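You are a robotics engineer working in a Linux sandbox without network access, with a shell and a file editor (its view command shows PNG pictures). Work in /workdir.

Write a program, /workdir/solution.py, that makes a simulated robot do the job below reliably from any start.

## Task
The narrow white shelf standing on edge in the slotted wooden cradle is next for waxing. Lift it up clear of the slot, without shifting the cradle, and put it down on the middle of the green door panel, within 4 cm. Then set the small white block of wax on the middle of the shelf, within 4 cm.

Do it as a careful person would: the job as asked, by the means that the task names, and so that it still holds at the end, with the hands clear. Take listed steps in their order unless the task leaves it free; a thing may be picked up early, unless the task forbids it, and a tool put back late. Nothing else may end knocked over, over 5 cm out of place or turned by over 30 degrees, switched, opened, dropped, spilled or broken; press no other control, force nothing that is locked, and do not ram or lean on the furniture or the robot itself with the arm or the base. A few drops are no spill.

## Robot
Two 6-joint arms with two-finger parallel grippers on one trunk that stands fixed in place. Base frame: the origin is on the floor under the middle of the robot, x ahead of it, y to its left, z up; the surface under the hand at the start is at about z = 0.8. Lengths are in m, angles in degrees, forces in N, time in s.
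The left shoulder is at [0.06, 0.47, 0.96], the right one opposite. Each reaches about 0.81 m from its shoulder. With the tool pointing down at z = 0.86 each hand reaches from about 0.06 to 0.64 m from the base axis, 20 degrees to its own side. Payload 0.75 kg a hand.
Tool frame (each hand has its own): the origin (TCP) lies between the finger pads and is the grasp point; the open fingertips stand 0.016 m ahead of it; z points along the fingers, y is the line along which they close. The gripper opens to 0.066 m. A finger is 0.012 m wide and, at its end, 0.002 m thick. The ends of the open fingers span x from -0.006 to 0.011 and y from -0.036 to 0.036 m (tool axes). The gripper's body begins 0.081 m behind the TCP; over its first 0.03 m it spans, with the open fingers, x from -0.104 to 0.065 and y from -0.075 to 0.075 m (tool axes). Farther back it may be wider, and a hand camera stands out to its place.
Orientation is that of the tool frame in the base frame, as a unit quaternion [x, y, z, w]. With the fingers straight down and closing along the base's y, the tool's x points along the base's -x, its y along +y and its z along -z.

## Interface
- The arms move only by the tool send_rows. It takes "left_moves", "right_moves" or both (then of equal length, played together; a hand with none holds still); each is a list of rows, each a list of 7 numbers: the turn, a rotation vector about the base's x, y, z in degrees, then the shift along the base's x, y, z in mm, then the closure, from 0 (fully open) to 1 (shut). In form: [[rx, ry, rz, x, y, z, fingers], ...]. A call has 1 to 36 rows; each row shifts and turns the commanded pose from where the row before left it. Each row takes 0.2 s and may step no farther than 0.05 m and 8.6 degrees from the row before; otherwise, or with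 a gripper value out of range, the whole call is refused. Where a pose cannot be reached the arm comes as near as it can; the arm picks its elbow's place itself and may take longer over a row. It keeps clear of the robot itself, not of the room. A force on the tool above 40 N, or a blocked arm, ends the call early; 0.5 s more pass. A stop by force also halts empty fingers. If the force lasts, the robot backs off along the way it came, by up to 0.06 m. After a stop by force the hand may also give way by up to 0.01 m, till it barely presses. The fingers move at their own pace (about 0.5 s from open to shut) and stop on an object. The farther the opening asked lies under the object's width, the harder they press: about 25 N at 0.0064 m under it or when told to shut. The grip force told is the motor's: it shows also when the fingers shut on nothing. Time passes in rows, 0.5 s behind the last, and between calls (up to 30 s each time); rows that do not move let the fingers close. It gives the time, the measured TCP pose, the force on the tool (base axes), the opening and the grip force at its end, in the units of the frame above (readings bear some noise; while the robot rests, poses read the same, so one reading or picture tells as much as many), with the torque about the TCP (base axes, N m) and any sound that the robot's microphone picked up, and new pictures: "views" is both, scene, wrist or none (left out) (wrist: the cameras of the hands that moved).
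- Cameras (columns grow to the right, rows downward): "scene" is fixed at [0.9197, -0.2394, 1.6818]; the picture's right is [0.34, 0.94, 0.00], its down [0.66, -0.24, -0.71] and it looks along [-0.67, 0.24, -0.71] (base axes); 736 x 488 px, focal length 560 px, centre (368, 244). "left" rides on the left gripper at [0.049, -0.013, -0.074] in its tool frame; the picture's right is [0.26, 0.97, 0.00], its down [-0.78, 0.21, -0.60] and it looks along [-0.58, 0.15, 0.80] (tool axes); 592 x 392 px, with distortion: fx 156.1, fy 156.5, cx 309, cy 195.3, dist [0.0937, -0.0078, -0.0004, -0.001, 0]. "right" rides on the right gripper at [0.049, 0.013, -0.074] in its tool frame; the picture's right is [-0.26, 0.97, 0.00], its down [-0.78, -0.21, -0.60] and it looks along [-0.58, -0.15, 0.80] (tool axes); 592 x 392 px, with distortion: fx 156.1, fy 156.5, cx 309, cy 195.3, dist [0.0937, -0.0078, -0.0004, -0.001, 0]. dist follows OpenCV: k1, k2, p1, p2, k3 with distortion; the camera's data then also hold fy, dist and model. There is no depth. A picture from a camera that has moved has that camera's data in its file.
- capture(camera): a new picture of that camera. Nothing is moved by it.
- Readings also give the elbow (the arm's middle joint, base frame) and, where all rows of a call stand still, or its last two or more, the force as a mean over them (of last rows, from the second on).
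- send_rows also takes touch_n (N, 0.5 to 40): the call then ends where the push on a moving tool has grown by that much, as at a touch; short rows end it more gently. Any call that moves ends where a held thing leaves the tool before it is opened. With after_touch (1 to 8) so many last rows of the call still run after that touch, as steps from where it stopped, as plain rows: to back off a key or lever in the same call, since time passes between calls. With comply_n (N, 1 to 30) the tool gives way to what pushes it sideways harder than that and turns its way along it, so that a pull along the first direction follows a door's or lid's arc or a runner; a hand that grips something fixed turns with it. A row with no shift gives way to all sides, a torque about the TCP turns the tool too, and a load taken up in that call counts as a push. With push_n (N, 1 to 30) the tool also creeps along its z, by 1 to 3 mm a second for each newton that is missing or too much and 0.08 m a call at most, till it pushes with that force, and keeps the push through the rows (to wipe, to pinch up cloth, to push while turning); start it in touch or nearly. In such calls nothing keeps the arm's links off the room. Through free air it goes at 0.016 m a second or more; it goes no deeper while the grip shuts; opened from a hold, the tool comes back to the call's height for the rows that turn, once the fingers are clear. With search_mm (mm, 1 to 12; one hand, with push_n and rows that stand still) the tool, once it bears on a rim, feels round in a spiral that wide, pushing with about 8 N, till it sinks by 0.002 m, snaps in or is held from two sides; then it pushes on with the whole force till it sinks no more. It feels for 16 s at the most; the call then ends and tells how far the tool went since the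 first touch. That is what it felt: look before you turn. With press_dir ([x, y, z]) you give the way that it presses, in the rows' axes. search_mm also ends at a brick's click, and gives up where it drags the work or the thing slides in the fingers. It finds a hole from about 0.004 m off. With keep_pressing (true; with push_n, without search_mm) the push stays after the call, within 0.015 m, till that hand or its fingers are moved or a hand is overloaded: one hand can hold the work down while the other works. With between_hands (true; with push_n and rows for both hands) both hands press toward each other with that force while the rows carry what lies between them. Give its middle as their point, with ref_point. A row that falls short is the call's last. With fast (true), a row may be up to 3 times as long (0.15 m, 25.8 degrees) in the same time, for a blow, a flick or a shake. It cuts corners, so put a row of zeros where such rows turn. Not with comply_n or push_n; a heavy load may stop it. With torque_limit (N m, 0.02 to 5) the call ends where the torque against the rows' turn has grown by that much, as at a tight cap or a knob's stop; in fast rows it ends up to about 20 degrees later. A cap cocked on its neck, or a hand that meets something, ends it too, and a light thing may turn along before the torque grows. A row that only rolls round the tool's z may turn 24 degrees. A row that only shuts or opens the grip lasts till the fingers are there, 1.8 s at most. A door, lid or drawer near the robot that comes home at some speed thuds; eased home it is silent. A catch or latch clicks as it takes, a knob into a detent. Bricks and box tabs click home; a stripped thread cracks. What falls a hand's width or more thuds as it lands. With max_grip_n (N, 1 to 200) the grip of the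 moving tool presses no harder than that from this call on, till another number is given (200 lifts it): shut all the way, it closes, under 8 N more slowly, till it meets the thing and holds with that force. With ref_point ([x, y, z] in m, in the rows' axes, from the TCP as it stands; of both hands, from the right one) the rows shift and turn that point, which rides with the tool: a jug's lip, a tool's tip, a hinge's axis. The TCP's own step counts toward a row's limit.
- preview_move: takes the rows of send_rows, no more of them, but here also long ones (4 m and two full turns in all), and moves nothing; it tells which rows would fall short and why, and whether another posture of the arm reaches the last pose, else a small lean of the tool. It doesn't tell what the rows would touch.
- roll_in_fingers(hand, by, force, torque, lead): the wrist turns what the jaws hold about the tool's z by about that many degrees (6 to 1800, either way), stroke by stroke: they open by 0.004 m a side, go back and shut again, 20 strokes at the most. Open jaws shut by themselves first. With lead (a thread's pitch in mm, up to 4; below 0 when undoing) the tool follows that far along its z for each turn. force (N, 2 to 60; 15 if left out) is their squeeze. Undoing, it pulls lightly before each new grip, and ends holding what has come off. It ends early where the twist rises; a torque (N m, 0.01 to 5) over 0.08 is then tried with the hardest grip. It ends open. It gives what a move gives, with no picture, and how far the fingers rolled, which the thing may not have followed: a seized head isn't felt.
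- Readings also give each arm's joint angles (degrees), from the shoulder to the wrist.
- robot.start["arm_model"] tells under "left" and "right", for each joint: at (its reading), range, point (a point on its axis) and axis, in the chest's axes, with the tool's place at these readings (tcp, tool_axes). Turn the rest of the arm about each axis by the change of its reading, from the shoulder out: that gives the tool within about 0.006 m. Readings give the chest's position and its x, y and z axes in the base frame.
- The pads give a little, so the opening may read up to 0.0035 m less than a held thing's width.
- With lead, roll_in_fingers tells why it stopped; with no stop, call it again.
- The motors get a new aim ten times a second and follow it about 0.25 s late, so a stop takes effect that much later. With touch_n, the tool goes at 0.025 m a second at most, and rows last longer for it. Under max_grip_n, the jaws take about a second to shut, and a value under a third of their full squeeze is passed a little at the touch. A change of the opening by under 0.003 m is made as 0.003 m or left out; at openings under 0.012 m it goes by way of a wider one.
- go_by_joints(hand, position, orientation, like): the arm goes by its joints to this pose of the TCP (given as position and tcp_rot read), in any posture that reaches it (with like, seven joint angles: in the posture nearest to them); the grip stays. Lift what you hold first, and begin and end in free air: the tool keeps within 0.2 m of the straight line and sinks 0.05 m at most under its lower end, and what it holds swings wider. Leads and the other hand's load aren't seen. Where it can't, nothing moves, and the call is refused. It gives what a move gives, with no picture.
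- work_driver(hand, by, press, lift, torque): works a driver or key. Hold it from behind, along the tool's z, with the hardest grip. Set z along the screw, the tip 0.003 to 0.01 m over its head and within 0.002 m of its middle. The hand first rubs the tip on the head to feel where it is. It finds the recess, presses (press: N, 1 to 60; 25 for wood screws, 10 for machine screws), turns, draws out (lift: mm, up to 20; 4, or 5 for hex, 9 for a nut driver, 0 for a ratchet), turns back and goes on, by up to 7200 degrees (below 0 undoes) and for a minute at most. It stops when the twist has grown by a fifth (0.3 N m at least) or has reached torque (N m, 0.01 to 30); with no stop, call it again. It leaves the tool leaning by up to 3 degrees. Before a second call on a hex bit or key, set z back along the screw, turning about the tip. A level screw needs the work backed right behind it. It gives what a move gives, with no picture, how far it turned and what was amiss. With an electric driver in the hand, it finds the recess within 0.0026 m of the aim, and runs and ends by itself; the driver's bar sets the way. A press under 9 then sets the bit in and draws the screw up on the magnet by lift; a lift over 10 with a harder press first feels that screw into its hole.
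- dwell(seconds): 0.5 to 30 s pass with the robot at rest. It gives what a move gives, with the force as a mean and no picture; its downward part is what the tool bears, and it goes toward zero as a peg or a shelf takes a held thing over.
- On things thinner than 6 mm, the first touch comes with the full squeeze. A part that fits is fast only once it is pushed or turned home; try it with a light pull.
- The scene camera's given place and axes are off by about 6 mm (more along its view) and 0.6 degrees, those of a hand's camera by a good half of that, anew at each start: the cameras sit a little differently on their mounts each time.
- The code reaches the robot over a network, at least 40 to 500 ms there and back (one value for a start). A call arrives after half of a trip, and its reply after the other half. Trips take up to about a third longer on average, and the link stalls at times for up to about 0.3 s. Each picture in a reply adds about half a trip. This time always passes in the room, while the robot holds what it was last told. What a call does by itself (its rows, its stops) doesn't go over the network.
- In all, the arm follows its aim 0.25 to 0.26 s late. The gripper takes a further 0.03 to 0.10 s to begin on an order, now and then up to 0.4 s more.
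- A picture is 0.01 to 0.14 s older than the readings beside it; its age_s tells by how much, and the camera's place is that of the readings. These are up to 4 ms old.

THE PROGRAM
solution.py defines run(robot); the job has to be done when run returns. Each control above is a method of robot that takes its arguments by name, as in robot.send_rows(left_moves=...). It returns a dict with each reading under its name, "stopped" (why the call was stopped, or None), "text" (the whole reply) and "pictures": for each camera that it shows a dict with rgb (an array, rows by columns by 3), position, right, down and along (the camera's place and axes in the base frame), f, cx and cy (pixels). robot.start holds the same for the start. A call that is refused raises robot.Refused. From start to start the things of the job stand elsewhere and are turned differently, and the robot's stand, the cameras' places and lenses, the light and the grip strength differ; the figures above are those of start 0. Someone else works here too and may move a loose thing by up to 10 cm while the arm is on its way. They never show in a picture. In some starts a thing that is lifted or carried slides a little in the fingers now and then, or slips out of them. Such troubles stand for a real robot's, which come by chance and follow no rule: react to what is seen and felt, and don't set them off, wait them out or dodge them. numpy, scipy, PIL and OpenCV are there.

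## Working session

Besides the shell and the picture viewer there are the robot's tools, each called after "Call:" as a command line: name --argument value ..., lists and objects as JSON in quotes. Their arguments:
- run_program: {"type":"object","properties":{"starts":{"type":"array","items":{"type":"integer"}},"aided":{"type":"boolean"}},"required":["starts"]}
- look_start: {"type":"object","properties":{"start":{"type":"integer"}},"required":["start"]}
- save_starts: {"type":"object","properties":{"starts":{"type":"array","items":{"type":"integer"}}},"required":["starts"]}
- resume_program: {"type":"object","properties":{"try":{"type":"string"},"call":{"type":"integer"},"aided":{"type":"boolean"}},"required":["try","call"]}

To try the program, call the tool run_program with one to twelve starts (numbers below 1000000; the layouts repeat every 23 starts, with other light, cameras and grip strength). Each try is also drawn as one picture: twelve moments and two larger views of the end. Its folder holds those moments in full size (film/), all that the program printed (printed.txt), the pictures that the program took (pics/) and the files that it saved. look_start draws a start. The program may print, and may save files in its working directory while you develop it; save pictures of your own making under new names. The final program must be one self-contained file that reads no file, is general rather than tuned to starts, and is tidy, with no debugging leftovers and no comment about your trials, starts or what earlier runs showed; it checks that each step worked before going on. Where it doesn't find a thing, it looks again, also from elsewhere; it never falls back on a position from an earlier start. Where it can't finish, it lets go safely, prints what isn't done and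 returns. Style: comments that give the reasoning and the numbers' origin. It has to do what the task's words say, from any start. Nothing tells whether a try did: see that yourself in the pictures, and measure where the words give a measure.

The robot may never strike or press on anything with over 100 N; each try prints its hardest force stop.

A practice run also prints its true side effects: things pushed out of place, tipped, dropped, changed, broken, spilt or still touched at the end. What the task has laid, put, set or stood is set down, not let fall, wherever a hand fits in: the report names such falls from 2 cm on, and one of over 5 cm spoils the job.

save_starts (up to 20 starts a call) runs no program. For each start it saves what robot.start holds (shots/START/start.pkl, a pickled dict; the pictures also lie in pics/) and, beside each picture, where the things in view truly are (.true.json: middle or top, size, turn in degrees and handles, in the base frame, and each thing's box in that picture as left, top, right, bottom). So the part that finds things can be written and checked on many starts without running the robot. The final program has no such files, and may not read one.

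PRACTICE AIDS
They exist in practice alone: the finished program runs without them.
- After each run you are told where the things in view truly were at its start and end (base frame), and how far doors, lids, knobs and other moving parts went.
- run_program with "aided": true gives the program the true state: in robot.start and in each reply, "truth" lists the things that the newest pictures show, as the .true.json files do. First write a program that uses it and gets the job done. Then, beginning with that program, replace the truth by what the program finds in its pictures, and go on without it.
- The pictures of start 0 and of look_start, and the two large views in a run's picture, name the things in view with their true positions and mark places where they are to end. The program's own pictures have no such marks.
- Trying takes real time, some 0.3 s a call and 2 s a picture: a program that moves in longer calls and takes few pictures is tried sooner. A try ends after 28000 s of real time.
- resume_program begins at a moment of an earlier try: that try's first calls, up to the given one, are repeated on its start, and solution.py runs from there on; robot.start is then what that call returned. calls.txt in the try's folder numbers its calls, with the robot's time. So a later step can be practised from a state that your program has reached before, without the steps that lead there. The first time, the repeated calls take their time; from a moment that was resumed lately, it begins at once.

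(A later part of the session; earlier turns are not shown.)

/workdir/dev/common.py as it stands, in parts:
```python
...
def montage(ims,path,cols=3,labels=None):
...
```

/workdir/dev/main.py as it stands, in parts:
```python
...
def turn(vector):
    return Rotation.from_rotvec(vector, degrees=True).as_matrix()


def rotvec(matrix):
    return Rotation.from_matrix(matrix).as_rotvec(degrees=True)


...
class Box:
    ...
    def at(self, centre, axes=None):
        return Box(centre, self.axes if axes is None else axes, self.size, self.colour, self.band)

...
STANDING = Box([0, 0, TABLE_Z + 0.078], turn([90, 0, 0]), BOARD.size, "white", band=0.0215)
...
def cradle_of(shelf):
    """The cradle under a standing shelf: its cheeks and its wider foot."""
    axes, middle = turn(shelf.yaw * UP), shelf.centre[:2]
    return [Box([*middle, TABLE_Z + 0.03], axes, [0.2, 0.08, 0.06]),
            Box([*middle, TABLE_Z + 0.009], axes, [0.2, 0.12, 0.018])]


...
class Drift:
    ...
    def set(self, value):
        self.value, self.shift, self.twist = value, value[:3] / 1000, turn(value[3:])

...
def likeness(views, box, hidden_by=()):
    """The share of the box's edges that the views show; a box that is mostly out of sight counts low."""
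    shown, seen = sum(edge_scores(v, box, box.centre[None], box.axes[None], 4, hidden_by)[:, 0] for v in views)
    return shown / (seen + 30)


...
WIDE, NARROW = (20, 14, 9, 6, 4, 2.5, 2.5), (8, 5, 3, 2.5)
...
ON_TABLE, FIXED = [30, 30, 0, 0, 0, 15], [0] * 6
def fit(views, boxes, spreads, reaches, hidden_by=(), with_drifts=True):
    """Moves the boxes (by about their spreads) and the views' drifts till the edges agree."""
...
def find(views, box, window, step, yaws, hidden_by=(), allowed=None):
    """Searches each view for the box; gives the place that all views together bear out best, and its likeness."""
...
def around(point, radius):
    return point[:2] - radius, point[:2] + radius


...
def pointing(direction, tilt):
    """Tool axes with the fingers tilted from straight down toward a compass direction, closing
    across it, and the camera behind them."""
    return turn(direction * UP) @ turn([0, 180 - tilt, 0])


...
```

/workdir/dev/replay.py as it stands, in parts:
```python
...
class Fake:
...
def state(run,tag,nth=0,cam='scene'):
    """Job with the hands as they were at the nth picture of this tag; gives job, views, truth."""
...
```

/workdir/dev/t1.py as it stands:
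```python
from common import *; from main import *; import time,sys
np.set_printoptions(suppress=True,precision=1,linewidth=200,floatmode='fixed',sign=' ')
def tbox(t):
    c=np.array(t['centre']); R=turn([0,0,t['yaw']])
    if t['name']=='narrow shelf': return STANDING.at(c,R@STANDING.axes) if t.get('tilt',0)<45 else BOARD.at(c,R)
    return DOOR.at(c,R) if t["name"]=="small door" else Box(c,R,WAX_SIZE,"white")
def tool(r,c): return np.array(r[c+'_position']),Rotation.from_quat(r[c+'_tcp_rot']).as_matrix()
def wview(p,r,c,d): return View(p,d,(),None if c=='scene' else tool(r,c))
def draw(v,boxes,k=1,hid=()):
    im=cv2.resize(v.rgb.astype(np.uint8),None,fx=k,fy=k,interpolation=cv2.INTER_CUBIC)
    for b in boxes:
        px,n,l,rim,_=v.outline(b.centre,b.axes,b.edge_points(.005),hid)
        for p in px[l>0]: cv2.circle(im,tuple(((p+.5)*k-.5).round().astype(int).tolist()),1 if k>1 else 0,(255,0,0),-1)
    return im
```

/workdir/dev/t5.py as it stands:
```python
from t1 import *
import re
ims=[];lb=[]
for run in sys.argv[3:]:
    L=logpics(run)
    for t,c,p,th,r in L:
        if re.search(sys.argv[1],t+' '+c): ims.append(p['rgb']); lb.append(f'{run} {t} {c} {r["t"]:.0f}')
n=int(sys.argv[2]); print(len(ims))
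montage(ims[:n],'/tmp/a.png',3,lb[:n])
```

```bash
cd /workdir && python3 dev/summ.py runs/010* | cut -c1-900; grep -v '^        #' runs/010_start20/my.txt | sed -n '/plan/,$p' | cut -c1-220 | head -90
```

```text
010_start1 D0.83 W0.93/0.93 S0.82 s0.58 n0.92 n0.45 H0.45/0.83/y41.4 H0.89/0.91/y56.7 F0.83 M45/0.93 DRAW DRAW W0.82/0.92 F0.82 M36/0.90 DRAW DRAW W0.78/0.92 F0.83 M31/0.87 DRAW DRAW W0.78/0.89 F0.86 M21/0.91 Xp0.00/-0.06/-0.08 Xw0.74/0.39/0.50 [r20] w0.65 w0.77 w0.67 W0.87/0.88 F0.87 M21/0.91 Xp0.51/0.28/0.28 Fz (18.3, '#107draw_shelf') 
010_start11 D0.83 W0.84/0.93 S0.44 s0.65 n0.81 n0.38 H0.80/0.87/y40.0 H0.81/0.71/y40.5 F0.88 M3/0.86 Xp0.00/-0.08/-0.08 Xw0.77/0.52/0.30 [l30] w0.74 w0.74 w0.51 F0.88 M3/0.85 Xp0.00/-0.08/-0.08 Xw0.77/0.52/0.32 [l30] w0.67 w0.74 w0.70 F0.87 M3/0.86 Xp0.62/0.40/0.33 Fz (12.3, '#104set_down_wax') 
010_start16 D0.93 W0.95/0.93 S0.72 s0.70 n0.89 n0.59 H0.90/0.95/y33.9 H0.73/0.82/y34.9 F0.91 M8/0.95 Xp0.05/-0.01/-0.03 Xw0.78/0.57/0.36 [l25] w0.66 w0.74 w0.67 F0.92 M8/0.95 Xp0.55/0.24/0.23 [r15] w0.48 w0.04 W0.94/0.88 F0.92 M8/0.95 Xp0.63/0.33/0.27 Fz (8.4, '#51rest') 
010_start17 D0.90 D0.89 D0.36 D0.89 D0.84 W0.89/0.90 S0.55 S0.55 S0.31 S0.55 S0.12 S0.55 S0.36 W0.88/0.89 s0.51 n0.79 n0.73 H0.18/0.85/y35.0 H0.21/0.74/y35.0 F0.82 F0.79 F0.72 M33/0.90 DRAW DRAW W0.80/0.82 F0.83 M28/0.84 DRAW DRAW W0.82/0.81 F0.83 M26/0.82 Xp0.00/-0.08/-0.08 Xw0.75/0.37/0.33 Xp0.00/-0.08/-0.08 Xw0.73/0.33/0.34 Xp0.00/-0.08/-0.08 Xw0.81/0.43/0.36 [r25] w0.53 w0.68 w0.65 W0.78/0.82 F0.82 M26/0.82 Xp0.50/0.39/0.31 Fz (16.3, '#94draw_shelf') 
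010_start19 D0.89 W0.90/0.91 S0.48 s0.68 n0.89 n0.64 H0.75/0.88/y19.4 H0.76/0.88/y19.3 H0.78/0.81/y19.9 F0.84 M13/0.77 Xp0.00/-0.08/-0.08 Xw0.77/0.46/0.34 [r20] w0.70 w0.76 w0.72 W0.77/0.72 F0.84 M13/0.78 Xp0.56/0.33/0.28 Fz (15.1, '#48lower_shelf') 
010_start2 D0.71 W0.74/0.94 S0.51 s0.63 n0.84 n0.70 F0.18 S0.45 s0.63 n0.84 n0.70 H0.77/0.84/y32.4 H0.83/0.75/y34.5 F0.81 M21/0.75 Xp0.02/-0.05/-0.05 Xw0.68/0.43/0.30 [r25] w0.77 w0.76 w0.77 STOP W0.67/0.76 F0.88 M21/0.74 Xp0.00/-0.08/-0.08 Xw0.70/0.43/0.30 [r25] w0.76 w0.76 w0.77 W0.68/0.74 F0.88 M21/0.73 Xp0.48/0.31/0.22 Fz (15.9, '#130set_down_wax') 
010_start20 D0.90 W0.91/0.92 S0.51 s0.62 n0.76 n0.41 H0.82/0.91/y27.6 H0.88/0.87/y27.5 F0.82 M4/0.91 Xp0.00/-0.08/-0.08 Xw0.80/0.50/0.45 [l30] w0.81 w0.78 w0.66 F0.79 M4/0.91 Xp0.00/-0.08/-0.08 Xw0.74/0.48/0.45 [l35] w0.27 F0.80 M4/0.91 Xp0.00/-0.08/-0.08 Xw0.75/0.49/0.46 [l35] w0.28 F0.79 M4/0.91 Xp0.00/-0.08/-0.08 Xw0.75/0.49/0.31 [l35] w0.27 F0.82 M4/0.91 Xp0.00/-0.08/-0.08 Xw0.70/0.47/0.42 [l35] w0.27 F0.83 M4/0.91 Xp0.00/-0.08/-0.08 Xw0.75/0.49/0.31 [l35] w0.28 F0.80 M4/0.91 Xp0.00/-0.08/-0.08 Xw0.72/0.47/0.44 [l35] w0.26 F0.83 M4/0.91 Xp0.00/-0.08/-0.08 Xw0.75/0.49/0.45 Fz (18.4, '#86set_down_wax') Not done: the wax is not on the middle of the shelf.
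010_start23 D0.80 W0.79/0.93 S0.83 s0.66 n0.78 n0.61 F0.08 S0.81 s0.67 n0.80 n0.51 H0.82/0.79/y34.0 H0.82/0.63/y34.3 F0.83 M10/0.71 Xp0.00/-0.08/-0.08 Xw0.71/0.36/0.32 [l10] w0.81 w0.83 w0.79 F0.83 M10/0.72 Xp0.52/0.27/0.21 Fz (10.0, '#36rest') 
010_start24 D0.94 W0.88/0.93 S0.72 s0.65 n0.89 n0.38 Fz (11.7, '#49let_go') Stopped: test.
Not done: the shelf is not on the middle of the door panel.
Not done: the wax is not on the middle of the shelf.
010_start25 D0.96 W0.95/0.93 S0.57 s0.69 n0.89 n0.73 H0.75/0.87/y48.6 H0.82/0.84/y50.5 F0.84 M2/0.80 Xp0.03/-0.07/-0.04 Xw0.80/0.50/0.36 [r25] w0.74 w0.75 w0.70 Fz (14.4, '#94let_go') Stopped: test.
Not done: the wax is not on the middle of the shelf.
010_start6 D0.69 W0.73/0.93 S0.50 s0.70 n0.90 n0.49 H0.75/0.83/y26.4 H0.78/0.79/y27.6 F0.86 M1/0.71 Xp0.05/-0.02/-0.02 Xw0.70/0.32/0.47 [l25] w0.71 w0.71 w0.70 F0.86 M1/0.72 Xp0.66/0.39/0.24 Fz (11.6, '#86set_down_wax') 
010_start8 D0.82 W0.85/0.93 S0.49 s0.73 n0.83 n0.69 H0.72/0.85/y45.9 H0.73/0.74/y51.3 F0.86 M5/0.82 Xp0.00/-0.08/-0.08 Xw0.81/0.34/0.44 [r30] w0.76 w0.74 w0.77 W0.75/0.89 F0.88 M6/0.81 Xp0.48/0.26/0.28 [r5] w0.51 w0.46 w0.13 W0.75/0.89 F0.88 M6/0.81 Xp0.51/0.28/0.26 Fz (11.8, '#90set_down_wax') 
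plan left 418.2 30 False
wrist wax 0.11 <0.338 0.161 0.812 y146.8 t0.0,0.0> 0.8078
   fitted <0.341 0.163 0.812 y147.1 t0.0,0.0> 0.7712 [-0.1 -0.0 0.5 0.4 -1.7 0.0]
wrist wax 0.06 <0.343 0.165 0.812 y146.9 t0.0,0.0> 0.7762
   fitted <0.344 0.164 0.812 y146.1 t0.0,0.0> 0.7607 [-0.0 0.0 -0.1 0.9 -2.6 -1.1]
wrist wax 0.03 <0.346 0.167 0.812 y147.8 t0.0,0.0> 0.6612
   fitted <0.344 0.165 0.812 y147.6 t0.0,0.0> 0.6942 [0.0 0.0 0.3 0.5 -2.7 -0.1]
at wax 0.001379
set 0.002028 5
set 0.009468 18.4
      T94 wax[0.324, 0.083, 0.812, 35.0, 0]
flat <0.322 -0.132 0.824 y87.4 t0.0,0.0> 0.7912
measured <0.326 -0.130 0.808 y88.0 t0.0,0.0> <0.322 -0.132 0.824 y87.4 t0.0,0.0> 0.003907 0.9099
wax plain ((0, None), (-0.08, None), (-0.08, None))
wax white ((0.736, <0.324 0.081 0.812 y35.2 t0.0,0.0>), (0.4822, <0.327 0.077 0.819 y37.9 t0.0,0.0>), (0.4528, <0.328 0.056 0.824 y127.1 t0.0,0.0>))
plan left 215.2 35 True
wrist wax 0.11 <0.301 0.047 0.812 y32.7 t0.0,0.0> 0.2679
flat <0.322 -0.132 0.824 y87.4 t0.0,0.0> 0.8017
measured <0.326 -0.130 0.808 y88.0 t0.0,0.0> <0.322 -0.132 0.824 y87.4 t0.0,0.0> 0.003967 0.9094
wax plain ((0, None), (-0.08, None), (-0.08, None))
wax white ((0.7485, <0.324 0.081 0.812 y35.4 t0.0,0.0>), (0.4898, <0.327 0.077 0.819 y38.0 t0.0,0.0>), (0.4566, <0.328 0.056 0.824 y127.5 t0.0,0.0>))
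plan left 215.4 35 True
wrist wax 0.11 <0.302 0.046 0.812 y32.2 t0.0,0.0> 0.2754
flat <0.322 -0.132 0.824 y87.4 t0.0,0.0> 0.788
measured <0.326 -0.130 0.808 y88.0 t0.0,0.0> <0.322 -0.132 0.824 y87.4 t0.0,0.0> 0.003961 0.9092
wax plain ((0, None), (-0.08, None), (-0.08, None))
wax white ((0.7494, <0.324 0.081 0.812 y35.7 t0.0,0.0>), (0.4859, <0.327 0.077 0.819 y37.7 t0.0,0.0>), (0.3107, <0.323 0.060 0.824 y37.4 t0.0,0.0>))
plan left 215.7 35 True
wrist wax 0.11 <0.302 0.046 0.812 y32.4 t0.0,0.0> 0.2709
flat <0.322 -0.132 0.824 y87.4 t0.0,0.0> 0.8175
measured <0.326 -0.130 0.808 y88.0 t0.0,0.0> <0.322 -0.132 0.824 y87.4 t0.0,0.0> 0.003861 0.9102
wax plain ((0, None), (-0.08, None), (-0.08, None))
wax white ((0.7036, <0.324 0.081 0.812 y35.6 t0.0,0.0>), (0.4664, <0.327 0.077 0.819 y37.9 t0.0,0.0>), (0.4234, <0.328 0.056 0.824 y127.4 t0.0,0.0>))
plan left 215.6 35 True
wrist wax 0.11 <0.303 0.048 0.812 y30.3 t0.0,0.0> 0.2732
flat <0.322 -0.132 0.824 y87.4 t0.0,0.0> 0.8349
measured <0.326 -0.130 0.808 y88.0 t0.0,0.0> <0.322 -0.132 0.824 y87.4 t0.0,0.0> 0.004069 0.907
wax plain ((0, None), (-0.08, None), (-0.08, None))
wax white ((0.7486, <0.324 0.081 0.812 y35.5 t0.0,0.0>), (0.4883, <0.327 0.077 0.819 y37.9 t0.0,0.0>), (0.3127, <0.323 0.060 0.824 y38.9 t0.0,0.0>))
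plan left 215.5 35 True
wrist wax 0.11 <0.302 0.047 0.812 y31.4 t0.0,0.0> 0.2772
flat <0.322 -0.132 0.824 y87.4 t0.0,0.0> 0.8038
measured <0.326 -0.130 0.808 y88.0 t0.0,0.0> <0.322 -0.132 0.824 y87.4 t0.0,0.0> 0.003909 0.9102
wax plain ((0, None), (-0.08, None), (-0.08, None))
wax white ((0.7168, <0.324 0.081 0.812 y35.6 t0.0,0.0>), (0.4673, <0.327 0.077 0.819 y37.8 t0.0,0.0>), (0.4389, <0.328 0.056 0.824 y127.2 t0.0,0.0>))
plan left 215.6 35 True
wrist wax 0.11 <0.302 0.047 0.812 y32.5 t0.0,0.0> 0.2649
flat <0.322 -0.132 0.824 y87.4 t0.0,0.0> 0.8328
measured <0.326 -0.130 0.808 y88.0 t0.0,0.0> <0.322 -0.132 0.824 y87.4 t0.0,0.0> 0.004074 0.9068
wax plain ((0, None), (-0.08, None), (-0.08, None))
wax white ((0.7477, <0.324 0.081 0.812 y35.7 t0.0,0.0>), (0.4852, <0.327 0.077 0.819 y37.9 t0.0,0.0>), (0.4546, <0.328 0.056 0.824 y127.6 t0.0,0.0>))
```

```bash
cd /workdir && for s in 2 8 16; do echo "=== $s"; grep -v '^        #' runs/010_start$s/my.txt | grep -v '^track\|^wax plain ((0, \|fitted' | cut -c1-200 | if [ $s = 2 ]; then cat; else sed -n '/^plan/,$p'; fi; done
```

```text
=== 2
FAULT (lay=3.5/0)
door <0.348 -0.217 0.808 y90.2 t0.0,0.0> 0.7056
      T2 shelf[0.48, 0.143, 0.878, -90.0, 0] door[0.345, -0.207, 0.808, -90.0, 0] wax[0.366, 0.104, 0.812, 52.0, 0]
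watch <0.346 -0.214 0.808 y90.7 t0.0,0.0> (0.7402, 0.938) [-3.2 8.8 2.8 -0.3 0.3 0.3] [1.2 -3.8 1.7 -2.4 1.1 -2.3]
shelf <0.478 0.147 0.878 y90.6 t0.0,90.0> 0.5062
      T5 cradle[0.48, 0.143, 0.83, -90.0, 0]
wrist shelf <0.474 0.155 0.878 y90.8 t0.0,90.0> 0.6297
near shelf <0.478 0.147 0.878 y90.2 t0.0,90.0> 0.8373 0.001794 [0.0 0.0 7.5 -2.7 -2.4 -0.7]
near shelf <0.476 0.147 0.878 y90.9 t0.0,90.0> 0.6978 0.001655 [0.0 -0.0 7.6 -2.5 -0.7 0.3]
at shelf 0.005185
flat <0.273 -0.338 0.824 y177.9 t0.0,0.0> 0.1787
shelf <0.478 0.147 0.878 y90.5 t0.0,90.0> 0.452
wrist shelf <0.473 0.155 0.878 y90.7 t0.0,90.0> 0.6275
near shelf <0.478 0.147 0.878 y90.3 t0.0,90.0> 0.841 0.002812 [0.0 0.0 7.6 -2.5 -2.5 -0.5]
near shelf <0.476 0.146 0.878 y91.2 t0.0,90.0> 0.6994 0.00265 [0.0 0.0 8.3 -3.1 -0.6 0.5]
at shelf 0.002636
lift 0.004212
      T55 shelf[0.373, -0.22, 0.941, -117.0, 55]
      T56 shelf[0.373, -0.221, 0.941, -117.0, 55]
held <0.346 -0.214 0.808 y90.7 t0.0,0.0> <0.371 -0.226 0.942 y63.9 t-0.6,35.5> 0.7702 0.8359 [4.8 32.4 -5.8] [-0.7 -0.7 0.5]
lower 0.003299
      T62 shelf[0.377, -0.218, 0.871, -115.0, 55]
held <0.346 -0.214 0.808 y90.7 t0.0,0.0> <0.376 -0.223 0.870 y66.0 t-0.1,33.5> 0.8269 0.7481 [2.7 34.5 -1.3] [1.0 -1.2 0.4]
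lower 0.002769
      T76 shelf[0.367, -0.217, 0.824, -115.0, 90]
flat <0.366 -0.222 0.824 y65.5 t0.0,0.0> 0.8139
measured <0.346 -0.214 0.808 y90.7 t0.0,0.0> <0.366 -0.222 0.824 y65.5 t0.0,0.0> 0.02089 0.7498
wax plain ((0.02345, <0.326 -0.361 0.844 y13.5 t0.0,0.0>), (-0.05005, <0.302 -0.339 0.851 y161.2 t0.0,0.0>), (-0.04635, <0.291 -0.332 0.856 y103.5 t0.0,0.0>))
wax white ((0.6785, <0.364 0.107 0.812 y53.1 t0.0,0.0>), (0.4299, <0.362 0.110 0.819 y53.6 t0.0,0.0>), (0.3022, <0.358 0.125 0.824 y158.4 t0.0,0.0>))
plan right 53.11 25 True
wrist wax 0.11 <0.367 0.090 0.812 y54.0 t0.0,0.0> 0.7736
wrist wax 0.06 <0.369 0.093 0.812 y55.0 t0.0,0.0> 0.7636
wrist wax 0.03 <0.371 0.092 0.812 y54.0 t0.0,0.0> 0.765
at wax 0.0009646
  !! STOP 95 set_down_wax stopped in row 3 (right hand): the held thing left the tool; the commanded pose is now the measured one
      T103 wax[0.38, 0.086, 0.812, 45.0, 0]
watch <0.346 -0.214 0.808 y90.7 t0.0,0.0> (0.6657, 0.759) [-3.2 8.8 2.8 -0.3 0.3 0.3] [-4.6 -0.8 -1.4 -2.0 -0.1 -2.1]
flat <0.366 -0.219 0.824 y65.4 t0.0,0.0> 0.8817
measured <0.346 -0.214 0.808 y90.7 t0.0,0.0> <0.366 -0.219 0.824 y65.4 t0.0,0.0> 0.02065 0.7423
wax white ((0.6966, <0.378 0.089 0.812 y46.3 t0.0,0.0>), (0.4265, <0.376 0.092 0.819 y46.1 t0.0,0.0>), (0.298, <0.366 0.089 0.824 y28.0 t0.0,0.0>))
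plan right 46.31 25 True
wrist wax 0.11 <0.380 0.072 0.812 y46.9 t0.0,0.0> 0.7642
wrist wax 0.06 <0.382 0.075 0.812 y48.0 t0.0,0.0> 0.7635
wrist wax 0.03 <0.384 0.074 0.812 y47.1 t0.0,0.0> 0.7657
at wax 0.000896
set 0.0009325 6.3
set 0.01278 15.9
      T139 wax[0.368, -0.213, 0.844, 37.0, 0]
watch <0.346 -0.214 0.808 y90.7 t0.0,0.0> (0.6773, 0.7406) [-3.2 8.8 2.8 -0.3 0.3 0.3] [-4.1 0.3 -0.9 -2.2 -0.1 -2.0]
flat <0.366 -0.219 0.824 y65.4 t0.0,0.0> 0.8761
measured <0.346 -0.214 0.808 y90.7 t0.0,0.0> <0.366 -0.219 0.824 y65.4 t0.0,0.0> 0.02061 0.7342
wax plain ((0.4756, <0.370 -0.211 0.844 y42.7 t0.0,0.0>), (0.3056, <0.367 -0.204 0.851 y38.4 t0.0,0.0>), (0.2208, <0.357 -0.196 0.856 y42.2 t0.0,0.0>))
=== 8
plan right 88.64 30 True
wrist wax 0.11 <0.365 0.097 0.812 y3.0 t0.0,0.0> 0.7648
wrist wax 0.06 <0.361 0.100 0.812 y2.6 t0.0,0.0> 0.7386
wrist wax 0.03 <0.362 0.101 0.812 y-0.3 t0.0,0.0> 0.7702
at wax 0.001091
set 0.001136 7
set 0.004805 11.8
      T99 shelf[0.39, -0.11, 0.824, -90.0, 90] wax[0.4, -0.038, 0.844, 137.0, 0]
watch <0.401 -0.106 0.808 y89.6 t0.0,0.0> (0.7455, 0.8947) [-4.0 -2.7 1.7 -0.4 0.1 0.0] [1.7 1.7 3.4 2.2 1.8 -4.2]
flat <0.396 -0.109 0.824 y89.4 t0.0,0.0> 0.8784
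measured <0.401 -0.106 0.808 y89.6 t0.0,0.0> <0.396 -0.109 0.824 y89.4 t0.0,0.0> 0.005749 0.812
wax plain ((0.477, <0.413 -0.032 0.844 y135.9 t0.0,0.0>), (0.2642, <0.410 -0.039 0.851 y137.5 t0.0,0.0>), (0.2841, <0.423 -0.025 0.856 y138.0 t0.0,0.0>))
plan right 405.9 5 True
wrist wax 0.11 <0.407 -0.035 0.844 y137.5 t0.0,0.0> 0.5121
wrist wax 0.06 <0.407 -0.037 0.844 y136.4 t0.0,0.0> 0.4622
      T108 wax[0.373, -0.103, 0.844, 140.0, 0]
wrist wax 0.03 <0.389 -0.049 0.844 y156.0 t0.0,0.0> 0.1344
watch <0.401 -0.106 0.808 y89.6 t0.0,0.0> (0.7462, 0.8943) [-4.0 -2.7 1.7 -0.4 0.1 0.0] [1.6 2.0 3.7 2.3 1.6 -4.2]
flat <0.396 -0.109 0.824 y89.4 t0.0,0.0> 0.8808
measured <0.401 -0.106 0.808 y89.6 t0.0,0.0> <0.396 -0.109 0.824 y89.4 t0.0,0.0> 0.00574 0.8123
wax plain ((0.5112, <0.379 -0.102 0.844 y141.2 t0.0,0.0>), (0.2834, <0.384 -0.103 0.851 y142.5 t0.0,0.0>), (0.2597, <0.393 -0.093 0.856 y102.3 t0.0,0.0>))
=== 16
plan left 25.75 25 True
wrist wax 0.11 <0.384 0.323 0.812 y30.9 t0.0,0.0> 0.6598
wrist wax 0.06 <0.381 0.321 0.812 y30.7 t0.0,0.0> 0.741
wrist wax 0.03 <0.382 0.320 0.812 y31.8 t0.0,0.0> 0.6662
at wax 0.0007398
      T76 wax[0.404, 0.026, 0.844, 35.0, 0]
flat <0.391 -0.072 0.824 y89.0 t0.0,0.0> 0.9152
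measured <0.399 -0.073 0.808 y90.2 t0.0,0.0> <0.391 -0.072 0.824 y89.0 t0.0,0.0> 0.007988 0.9479
wax plain ((0.5519, <0.408 0.024 0.844 y36.1 t0.0,0.0>), (0.2413, <0.429 -0.008 0.851 y33.3 t0.0,0.0>), (0.2344, <0.399 0.004 0.856 y144.3 t0.0,0.0>))
plan right 36.11 15 True
wrist wax 0.11 <0.406 0.025 0.844 y35.2 t0.0,0.0> 0.4763
      T83 wax[0.378, -0.066, 0.844, 40.0, 0]
wrist wax 0.06 <0.393 0.007 0.844 y50.2 t0.0,0.0> 0.03992
watch <0.399 -0.073 0.808 y90.2 t0.0,0.0> (0.9401, 0.8768) [-1.9 -2.5 -2.1 -0.4 -0.0 0.1] [-1.6 0.9 -3.9 2.3 -1.1 -0.4]
flat <0.390 -0.072 0.824 y88.7 t0.0,0.0> 0.9165
measured <0.399 -0.073 0.808 y90.2 t0.0,0.0> <0.390 -0.072 0.824 y88.7 t0.0,0.0> 0.008257 0.9482
wax plain ((0.6308, <0.382 -0.069 0.844 y39.4 t0.0,0.0>), (0.3274, <0.382 -0.069 0.851 y41.9 t0.0,0.0>), (0.2658, <0.382 -0.076 0.856 y38.0 t0.0,0.0>))
```

```bash
cd /workdir && grep -v '^        #' runs/010_start17/my.txt | cut -c1-200 | grep -v '^track'; cd dev; python3 t5.py 'lower_shelf' 6 010_start17
```

```text
FAULT (blind=0)
door <0.356 -0.139 0.808 y89.4 t0.0,0.0> 0.896
  look door panel 1 False <0.356 -0.139 0.808 y89.4 t0.0,0.0>
      T3 shelf[0.48, 0.199, 0.878, -90.0, 0] door[0.345, -0.151, 0.808, -90.0, 0] wax[0.283, 0.108, 0.812, -84.0, 0] cradle[0.48, 0.199, 0.83, -90.0, 0]
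door <0.356 -0.139 0.808 y89.4 t0.0,0.0> 0.8894
  look door panel 1 False <0.356 -0.139 0.808 y89.4 t0.0,0.0>
door <0.341 -0.169 0.808 y93.7 t0.0,0.0> 0.3614
  look door panel 1 True None
door <0.356 -0.139 0.808 y89.4 t0.0,0.0> 0.8903
  look door panel 1 False <0.356 -0.139 0.808 y89.4 t0.0,0.0>
door <0.330 -0.133 0.808 y89.0 t0.0,0.0> 0.8375
  look door panel 1 True <0.330 -0.133 0.808 y89.0 t0.0,0.0>
watch <0.355 -0.146 0.808 y89.2 t0.0,0.0> (0.8929, 0.9036) [-0.2 -1.1 0.6 -0.4 0.1 0.0] [0.1 0.5 -4.9 -3.5 0.4 0.7]
shelf <0.494 0.202 0.878 y89.3 t0.0,90.0> 0.5506
  look shelf 2 False <0.494 0.202 0.878 y89.3 t0.0,90.0>
shelf <0.494 0.202 0.878 y89.3 t0.0,90.0> 0.549
  look shelf 1 False <0.494 0.202 0.878 y89.3 t0.0,90.0>
shelf <0.489 0.214 0.878 y95.2 t0.0,90.0> 0.3059
  look shelf 1 True None
shelf <0.494 0.202 0.878 y89.3 t0.0,90.0> 0.5467
  look shelf 1 False <0.494 0.202 0.878 y89.3 t0.0,90.0>
shelf <0.261 0.031 0.878 y122.2 t0.0,90.0> 0.1188
  look shelf 1 True None
shelf <0.494 0.202 0.878 y89.3 t0.0,90.0> 0.5489
  look shelf 1 False <0.494 0.202 0.878 y89.3 t0.0,90.0>
shelf <0.474 0.195 0.878 y94.6 t0.0,90.0> 0.365
  look shelf 1 True <0.474 0.195 0.878 y94.6 t0.0,90.0>
watch <0.355 -0.146 0.808 y89.2 t0.0,0.0> (0.8814, 0.8944) [-0.2 -1.1 0.6 -0.4 0.1 0.0] [-0.2 0.8 -4.6 -3.5 0.3 0.7]
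wrist shelf <0.484 0.178 0.878 y94.2 t0.0,90.0> 0.5069
near shelf <0.474 0.170 0.878 y90.2 t0.0,90.0> 0.7931 0.002269 [0.0 0.3 -5.6 -2.2 -1.3 -4.3]
near shelf <0.474 0.174 0.878 y90.7 t0.0,90.0> 0.7296 0.0007016 [0.0 -0.1 -4.2 -1.5 -0.2 -3.7]
at shelf 0.001421
lift 0.002615
      T58 shelf[0.362, -0.124, 0.94, -102.0, 58] cradle[0.479, 0.199, 0.83, -90.0, 0]
held <0.355 -0.146 0.808 y89.2 t0.0,0.0> <0.357 -0.150 0.951 y82.8 t-0.9,33.6> 0.1807 0.8507 [0.0 35.0 0.0] [0.0 0.0 0.0]
lower 0.002971
      T65 shelf[0.365, -0.124, 0.87, -100.0, 55]
held <0.355 -0.146 0.808 y89.2 t0.0,0.0> <0.347 -0.147 0.869 y89.1 t-0.0,30.7> 0.2147 0.7361 [0.0 35.0 0.0] [0.0 0.0 0.0]
lower 0.003138
      T80 shelf[0.364, -0.126, 0.824, -99.0, 90]
flat <0.374 -0.122 0.824 y80.3 t0.0,0.0> 0.8158
  look shelf on the door panel 2 False <0.374 -0.122 0.824 y80.3 t0.0,0.0>
flat <0.374 -0.122 0.824 y80.2 t0.0,0.0> 0.7915
  look shelf on the door panel 1 False <0.374 -0.122 0.824 y80.2 t0.0,0.0>
flat <0.386 -0.137 0.824 y85.6 t0.0,0.0> 0.7246
  look shelf on the door panel 1 True <0.386 -0.137 0.824 y85.6 t0.0,0.0>
measured <0.355 -0.146 0.808 y89.2 t0.0,0.0> <0.386 -0.137 0.824 y85.6 t0.0,0.0> 0.03326 0.9039
draw right [8.0 0.8 0.1] 13.4 None
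draw right [1.1 0.6 0.3] 11.6 None
      T108 shelf[0.361, -0.127, 0.824, -99.0, 90]
watch <0.355 -0.146 0.808 y89.2 t0.0,0.0> (0.8027, 0.8241) [-0.2 -1.1 0.6 -0.4 0.1 0.0] [0.3 0.0 -5.5 -3.4 0.6 0.5]
flat <0.371 -0.123 0.824 y80.4 t0.0,0.0> 0.8267
  look shelf on the door panel 2 False <0.371 -0.123 0.824 y80.4 t0.0,0.0>
measured <0.355 -0.146 0.808 y89.2 t0.0,0.0> <0.371 -0.123 0.824 y80.4 t0.0,0.0> 0.02835 0.8358
draw right [4.3 5.7 0.3] 13.2 None
draw right [1.4 1.2 0.4] 11.6 None
      T131 shelf[0.36, -0.129, 0.824, -99.0, 90]
watch <0.355 -0.146 0.808 y89.2 t0.0,0.0> (0.8173, 0.8088) [-0.2 -1.1 0.6 -0.4 0.1 0.0] [-0.0 -0.0 -5.6 -3.4 0.6 0.5]
flat <0.369 -0.125 0.824 y80.5 t0.0,0.0> 0.8271
  look shelf on the door panel 2 False <0.369 -0.125 0.824 y80.5 t0.0,0.0>
measured <0.355 -0.146 0.808 y89.2 t0.0,0.0> <0.369 -0.125 0.824 y80.5 t0.0,0.0> 0.02587 0.8206
wax plain ((0, None), (-0.08, None), (-0.08, None))
wax white ((0.7497, <0.297 0.112 0.812 y95.9 t0.0,0.0>), (0.3727, <0.302 0.114 0.819 y6.0 t0.0,0.0>), (0.3255, <0.307 0.107 0.824 y5.4 t0.0,0.0>))
  look wax 2 False <0.297 0.112 0.812 y95.9 t0.0,0.0>
wax plain ((0, None), (-0.08, None), (-0.08, None))
wax white ((0.7284, <0.297 0.112 0.812 y95.2 t0.0,0.0>), (0.3266, <0.297 0.102 0.819 y93.6 t0.0,0.0>), (0.3424, <0.308 0.107 0.824 y8.3 t0.0,0.0>))
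  look wax 1 False <0.297 0.112 0.812 y95.2 t0.0,0.0>
wax plain ((0, None), (-0.08, None), (-0.08, None))
wax white ((0.8143, <0.299 0.118 0.812 y95.0 t0.0,0.0>), (0.4276, <0.287 0.121 0.819 y103.3 t0.0,0.0>), (0.365, <0.289 0.135 0.824 y5.1 t0.0,0.0>))
  look wax 1 True <0.299 0.118 0.812 y95.0 t0.0,0.0>
plan right 95.04 25 True
wrist wax 0.11 <0.276 0.126 0.812 y92.6 t0.0,0.0> 0.5291
   fitted <0.280 0.122 0.812 y92.4 t0.0,0.0> 0.6098 [-0.1 0.1 -4.9 0.0 -1.3 0.0]
wrist wax 0.06 <0.280 0.117 0.812 y92.6 t0.0,0.0> 0.6762
   fitted <0.279 0.110 0.812 y94.4 t0.0,0.0> 0.692 [0.0 0.1 -4.4 -4.1 -0.9 1.5]
wrist wax 0.03 <0.282 0.110 0.812 y93.5 t0.0,0.0> 0.6528
   fitted <0.282 0.110 0.812 y95.1 t0.0,0.0> 0.7006 [-0.0 0.0 -4.7 -3.4 -3.3 1.8]
at wax 0.001655
set 0.001696 6.1
set 0.003565 10.6
      T172 wax[0.37, -0.125, 0.844, -128.0, 0]
watch <0.355 -0.146 0.808 y89.2 t0.0,0.0> (0.7793, 0.8161) [-0.2 -1.1 0.6 -0.4 0.1 0.0] [0.2 -0.2 -6.1 -3.3 0.6 0.6]
flat <0.369 -0.125 0.824 y80.4 t0.0,0.0> 0.8201
  look shelf on the door panel 2 False <0.369 -0.125 0.824 y80.4 t0.0,0.0>
measured <0.355 -0.146 0.808 y89.2 t0.0,0.0> <0.369 -0.125 0.824 y80.4 t0.0,0.0> 0.02588 0.8177
wax plain ((0.5004, <0.381 -0.122 0.844 y50.5 t0.0,0.0>), (0.3941, <0.381 -0.122 0.851 y51.9 t0.0,0.0>), (0.3092, <0.380 -0.115 0.856 y39.4 t0.0,0.0>))
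  look wax 2 False <0.381 -0.122 0.844 y50.5 t0.0,0.0>
4
```

View /tmp/a.png

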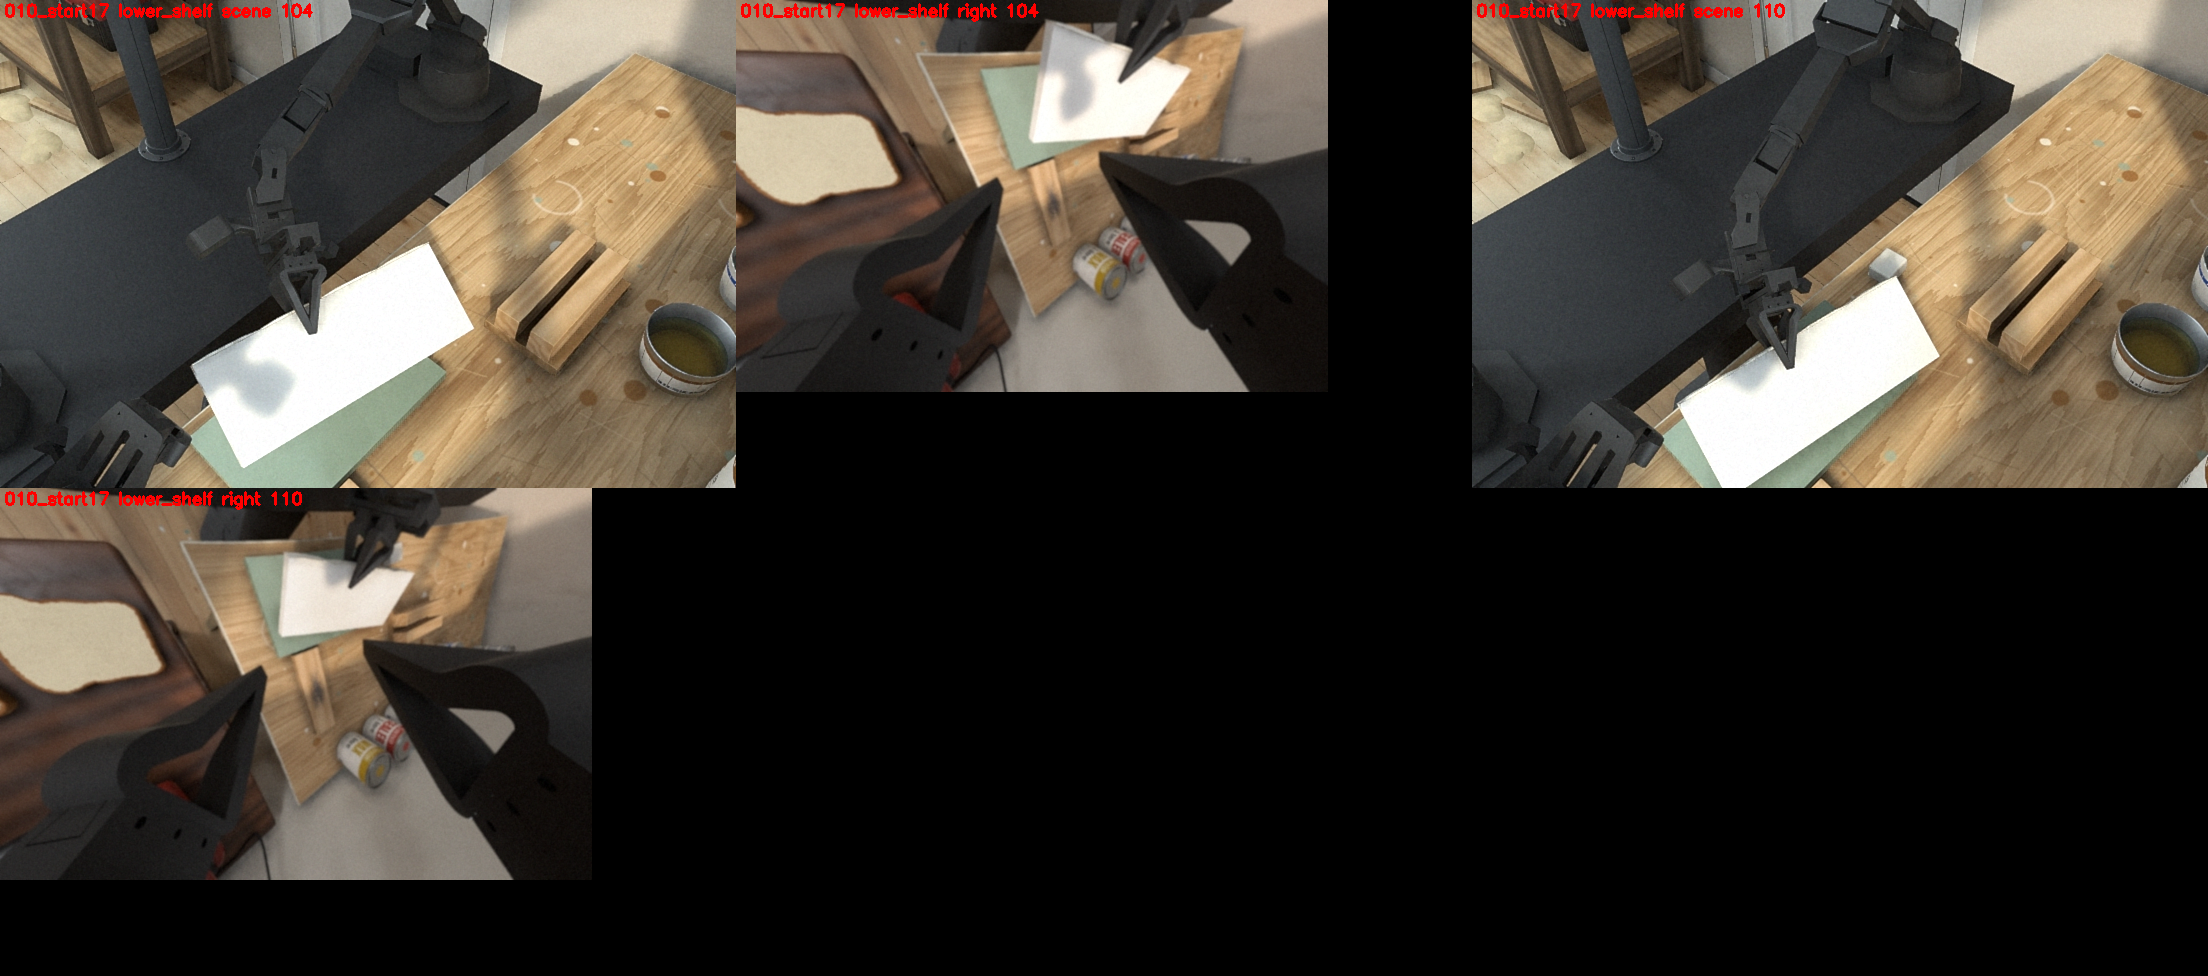

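```bash
cd /workdir/dev && cat > t16.py <<'E'
from replay import *
ims=[]
for run,n in (('010_start20',3),('009_start18',1),('009_start18',0),('010_start11',2)):
    J,V,th=state(run,'take_wax',n,'left'); v=V[0]; W=tbox(th['wax block'])
    seen,sc=find(V,W,around(W.centre,.04),.004,np.arange(-20,21,5))
    f,=fit(V,[W],[ON_TABLE],WIDE[2:]); print(run,seen.centre-W.centre,sc,(f.centre-W.centre)*1000,likeness(V,f))
    ims+=[draw(v,[f]),(v.maps['white']*255).astype(np.uint8)]
montage(ims,'/tmp/a.png',2)
E
python3 t16.py; grep -n 'take_wax' ../runs/010_start20/my.txt | sed -n '14,22p'
```

```text
010_start20 [-0.0 -0.0  0.0] 0.273357756594745 [ 6.7 -8.0  0.0] 0.25622030398267764
009_start18 [ 0.0  0.0  0.0] 0.22870670164538015 [-0.6 -1.7  0.0] 0.42455380226574757
009_start18 [ 0.0  0.0  0.0] 0.5673264525294327 [-0.5 -0.7  0.0] 0.6411592543382317
010_start11 [ 0.0 -0.0  0.0] 0.4708132341155628 [ 3.8  0.5  0.0] 0.11799106579157707
91:        #76 take_wax left t106 p[0.3444, 0.1658, 0.8337] w0.0490 F[0.0, 0.8, -8.5]
92:        #77 take_wax left t107 p[0.3459, 0.1639, 0.8424] w0.0490 F[1.2, -1.5, -8.2]
93:        #78 take_wax left t109 p[0.3464, 0.1605, 0.931] w0.0490 F[-0.5, 0.2, -8.5]
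117:        #96 take_wax left t148 p[0.3759, 0.1244, 0.9078] w0.0658 F[-14.2, 10.0, -0.9]
130:        #106 take_wax left t174 p[0.3716, 0.1245, 0.9097] w0.0658 F[-14.1, 10.7, -1.2]
143:        #116 take_wax left t201 p[0.3706, 0.1232, 0.9091] w0.0658 F[-13.5, 9.5, -0.2]
156:        #126 take_wax left t228 p[0.37, 0.12, 0.9116] w0.0658 F[-14.9, 10.3, -0.8]
169:        #136 take_wax left t254 p[0.3709, 0.1216, 0.9122] w0.0658 F[-14.2, 11.1, -0.8]
182:        #146 take_wax left t281 p[0.3714, 0.1224, 0.9111] w0.0658 F[-13.4, 10.1, 0.2]
```

View /tmp/a.png

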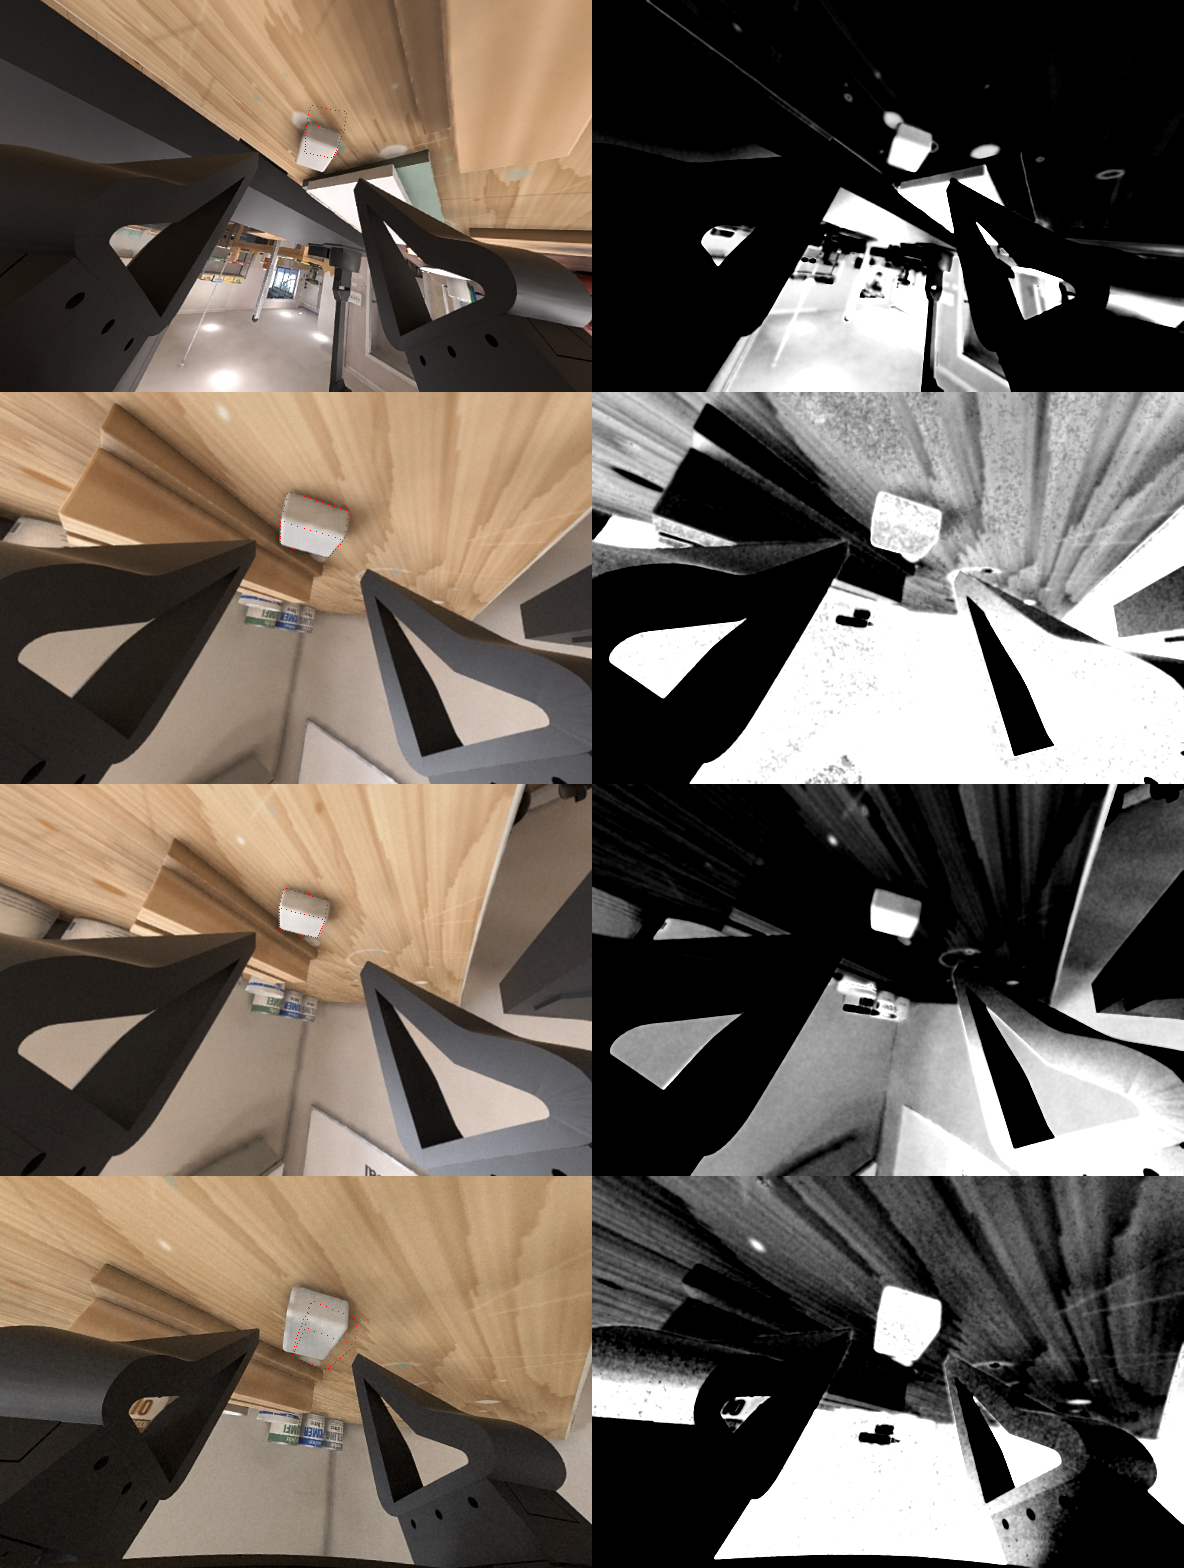

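```bash
cd /workdir/dev && cat > t17.py <<'E'
from replay import *
J,V,th=state('010_start20','take_wax',3,'left'); v=V[0]; W=tbox(th['wax block'])
print(J.left.told[0]*1000, rotvec(J.left.told[1]@pointing(215.2,35).T))
log=Fake('010_start20').log
for t,x in log[94:99]:
    if 'left_position' in x: print(t,x['left_joint angles'],x['left_contact_force'],x['left_wrist_torque'],x['text'][:200])
for r in (.04,.08):
    seen,sc=find(V,W,around(W.centre,r),.004,np.arange(-20,21,5))
    print((seen.centre-W.centre)*1000,seen.yaw-W.yaw,sc)
f,=fit(V,[seen],[ON_TABLE],WIDE[2:]); print((f.centre-W.centre)*1000,likeness(V,f),v.drift.value)
im1=draw(v,[f],3)[250:650,750:1200]
v.drift.set(np.zeros(6)); S=tbox(th['narrow shelf']); D=tbox(th['small door'])
im2=draw(v,[W,S,D,*cradle_of(STANDING.at([.48,.155,.878],turn([0,0,90])@STANDING.axes))],2)
montage([im1,im2],'/tmp/a.png',2)
E
python3 t17.py
```

```text
[ 375.9  124.4  907.8] [ 0.9  0.6  0.6]
take_wax [34.4, 33.8, 0.0, 76.6, 32.5, 84.8, -116.9] [-14.2, 10.0, -0.9] [0.07, -0.26, 0.13] t: 147.8
left_position: [0.3759, 0.1244, 0.9078]
left_tcp_rot: [0.907, 0.296, -0.289, 0.084]
left_contact_force: [-14.2, 10.0, -0.9]
left_wrist_torque: [0.07, -0.26, 0.13]
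left_width: 0.0658
left_grip
back_off [33.9, 33.9, 0.0, 73.8, 32.4, 87.8, -116.7] [-12.0, 7.2, -2.6] [-0.24, -0.22, 0.16] t: 149.3
left_position: [0.3812, 0.1254, 0.9215]
left_tcp_rot: [0.908, 0.289, -0.292, 0.084]
left_contact_force: [-12.0, 7.2, -2.6]
left_wrist_torque: [-0.24, -0.22, 0.16]
left_width: 0.0658
left_grip
[-23.2 -35.9   0.0] -2.819742457580844 0.273357756594745
[-23.2 -35.9   0.0] -2.8197548464590056 0.27335776037241044
[-21.0 -31.6   0.0] 0.2812139785625077 [-0.0 -0.1 -0.1  1.2  0.1  0.0]
```

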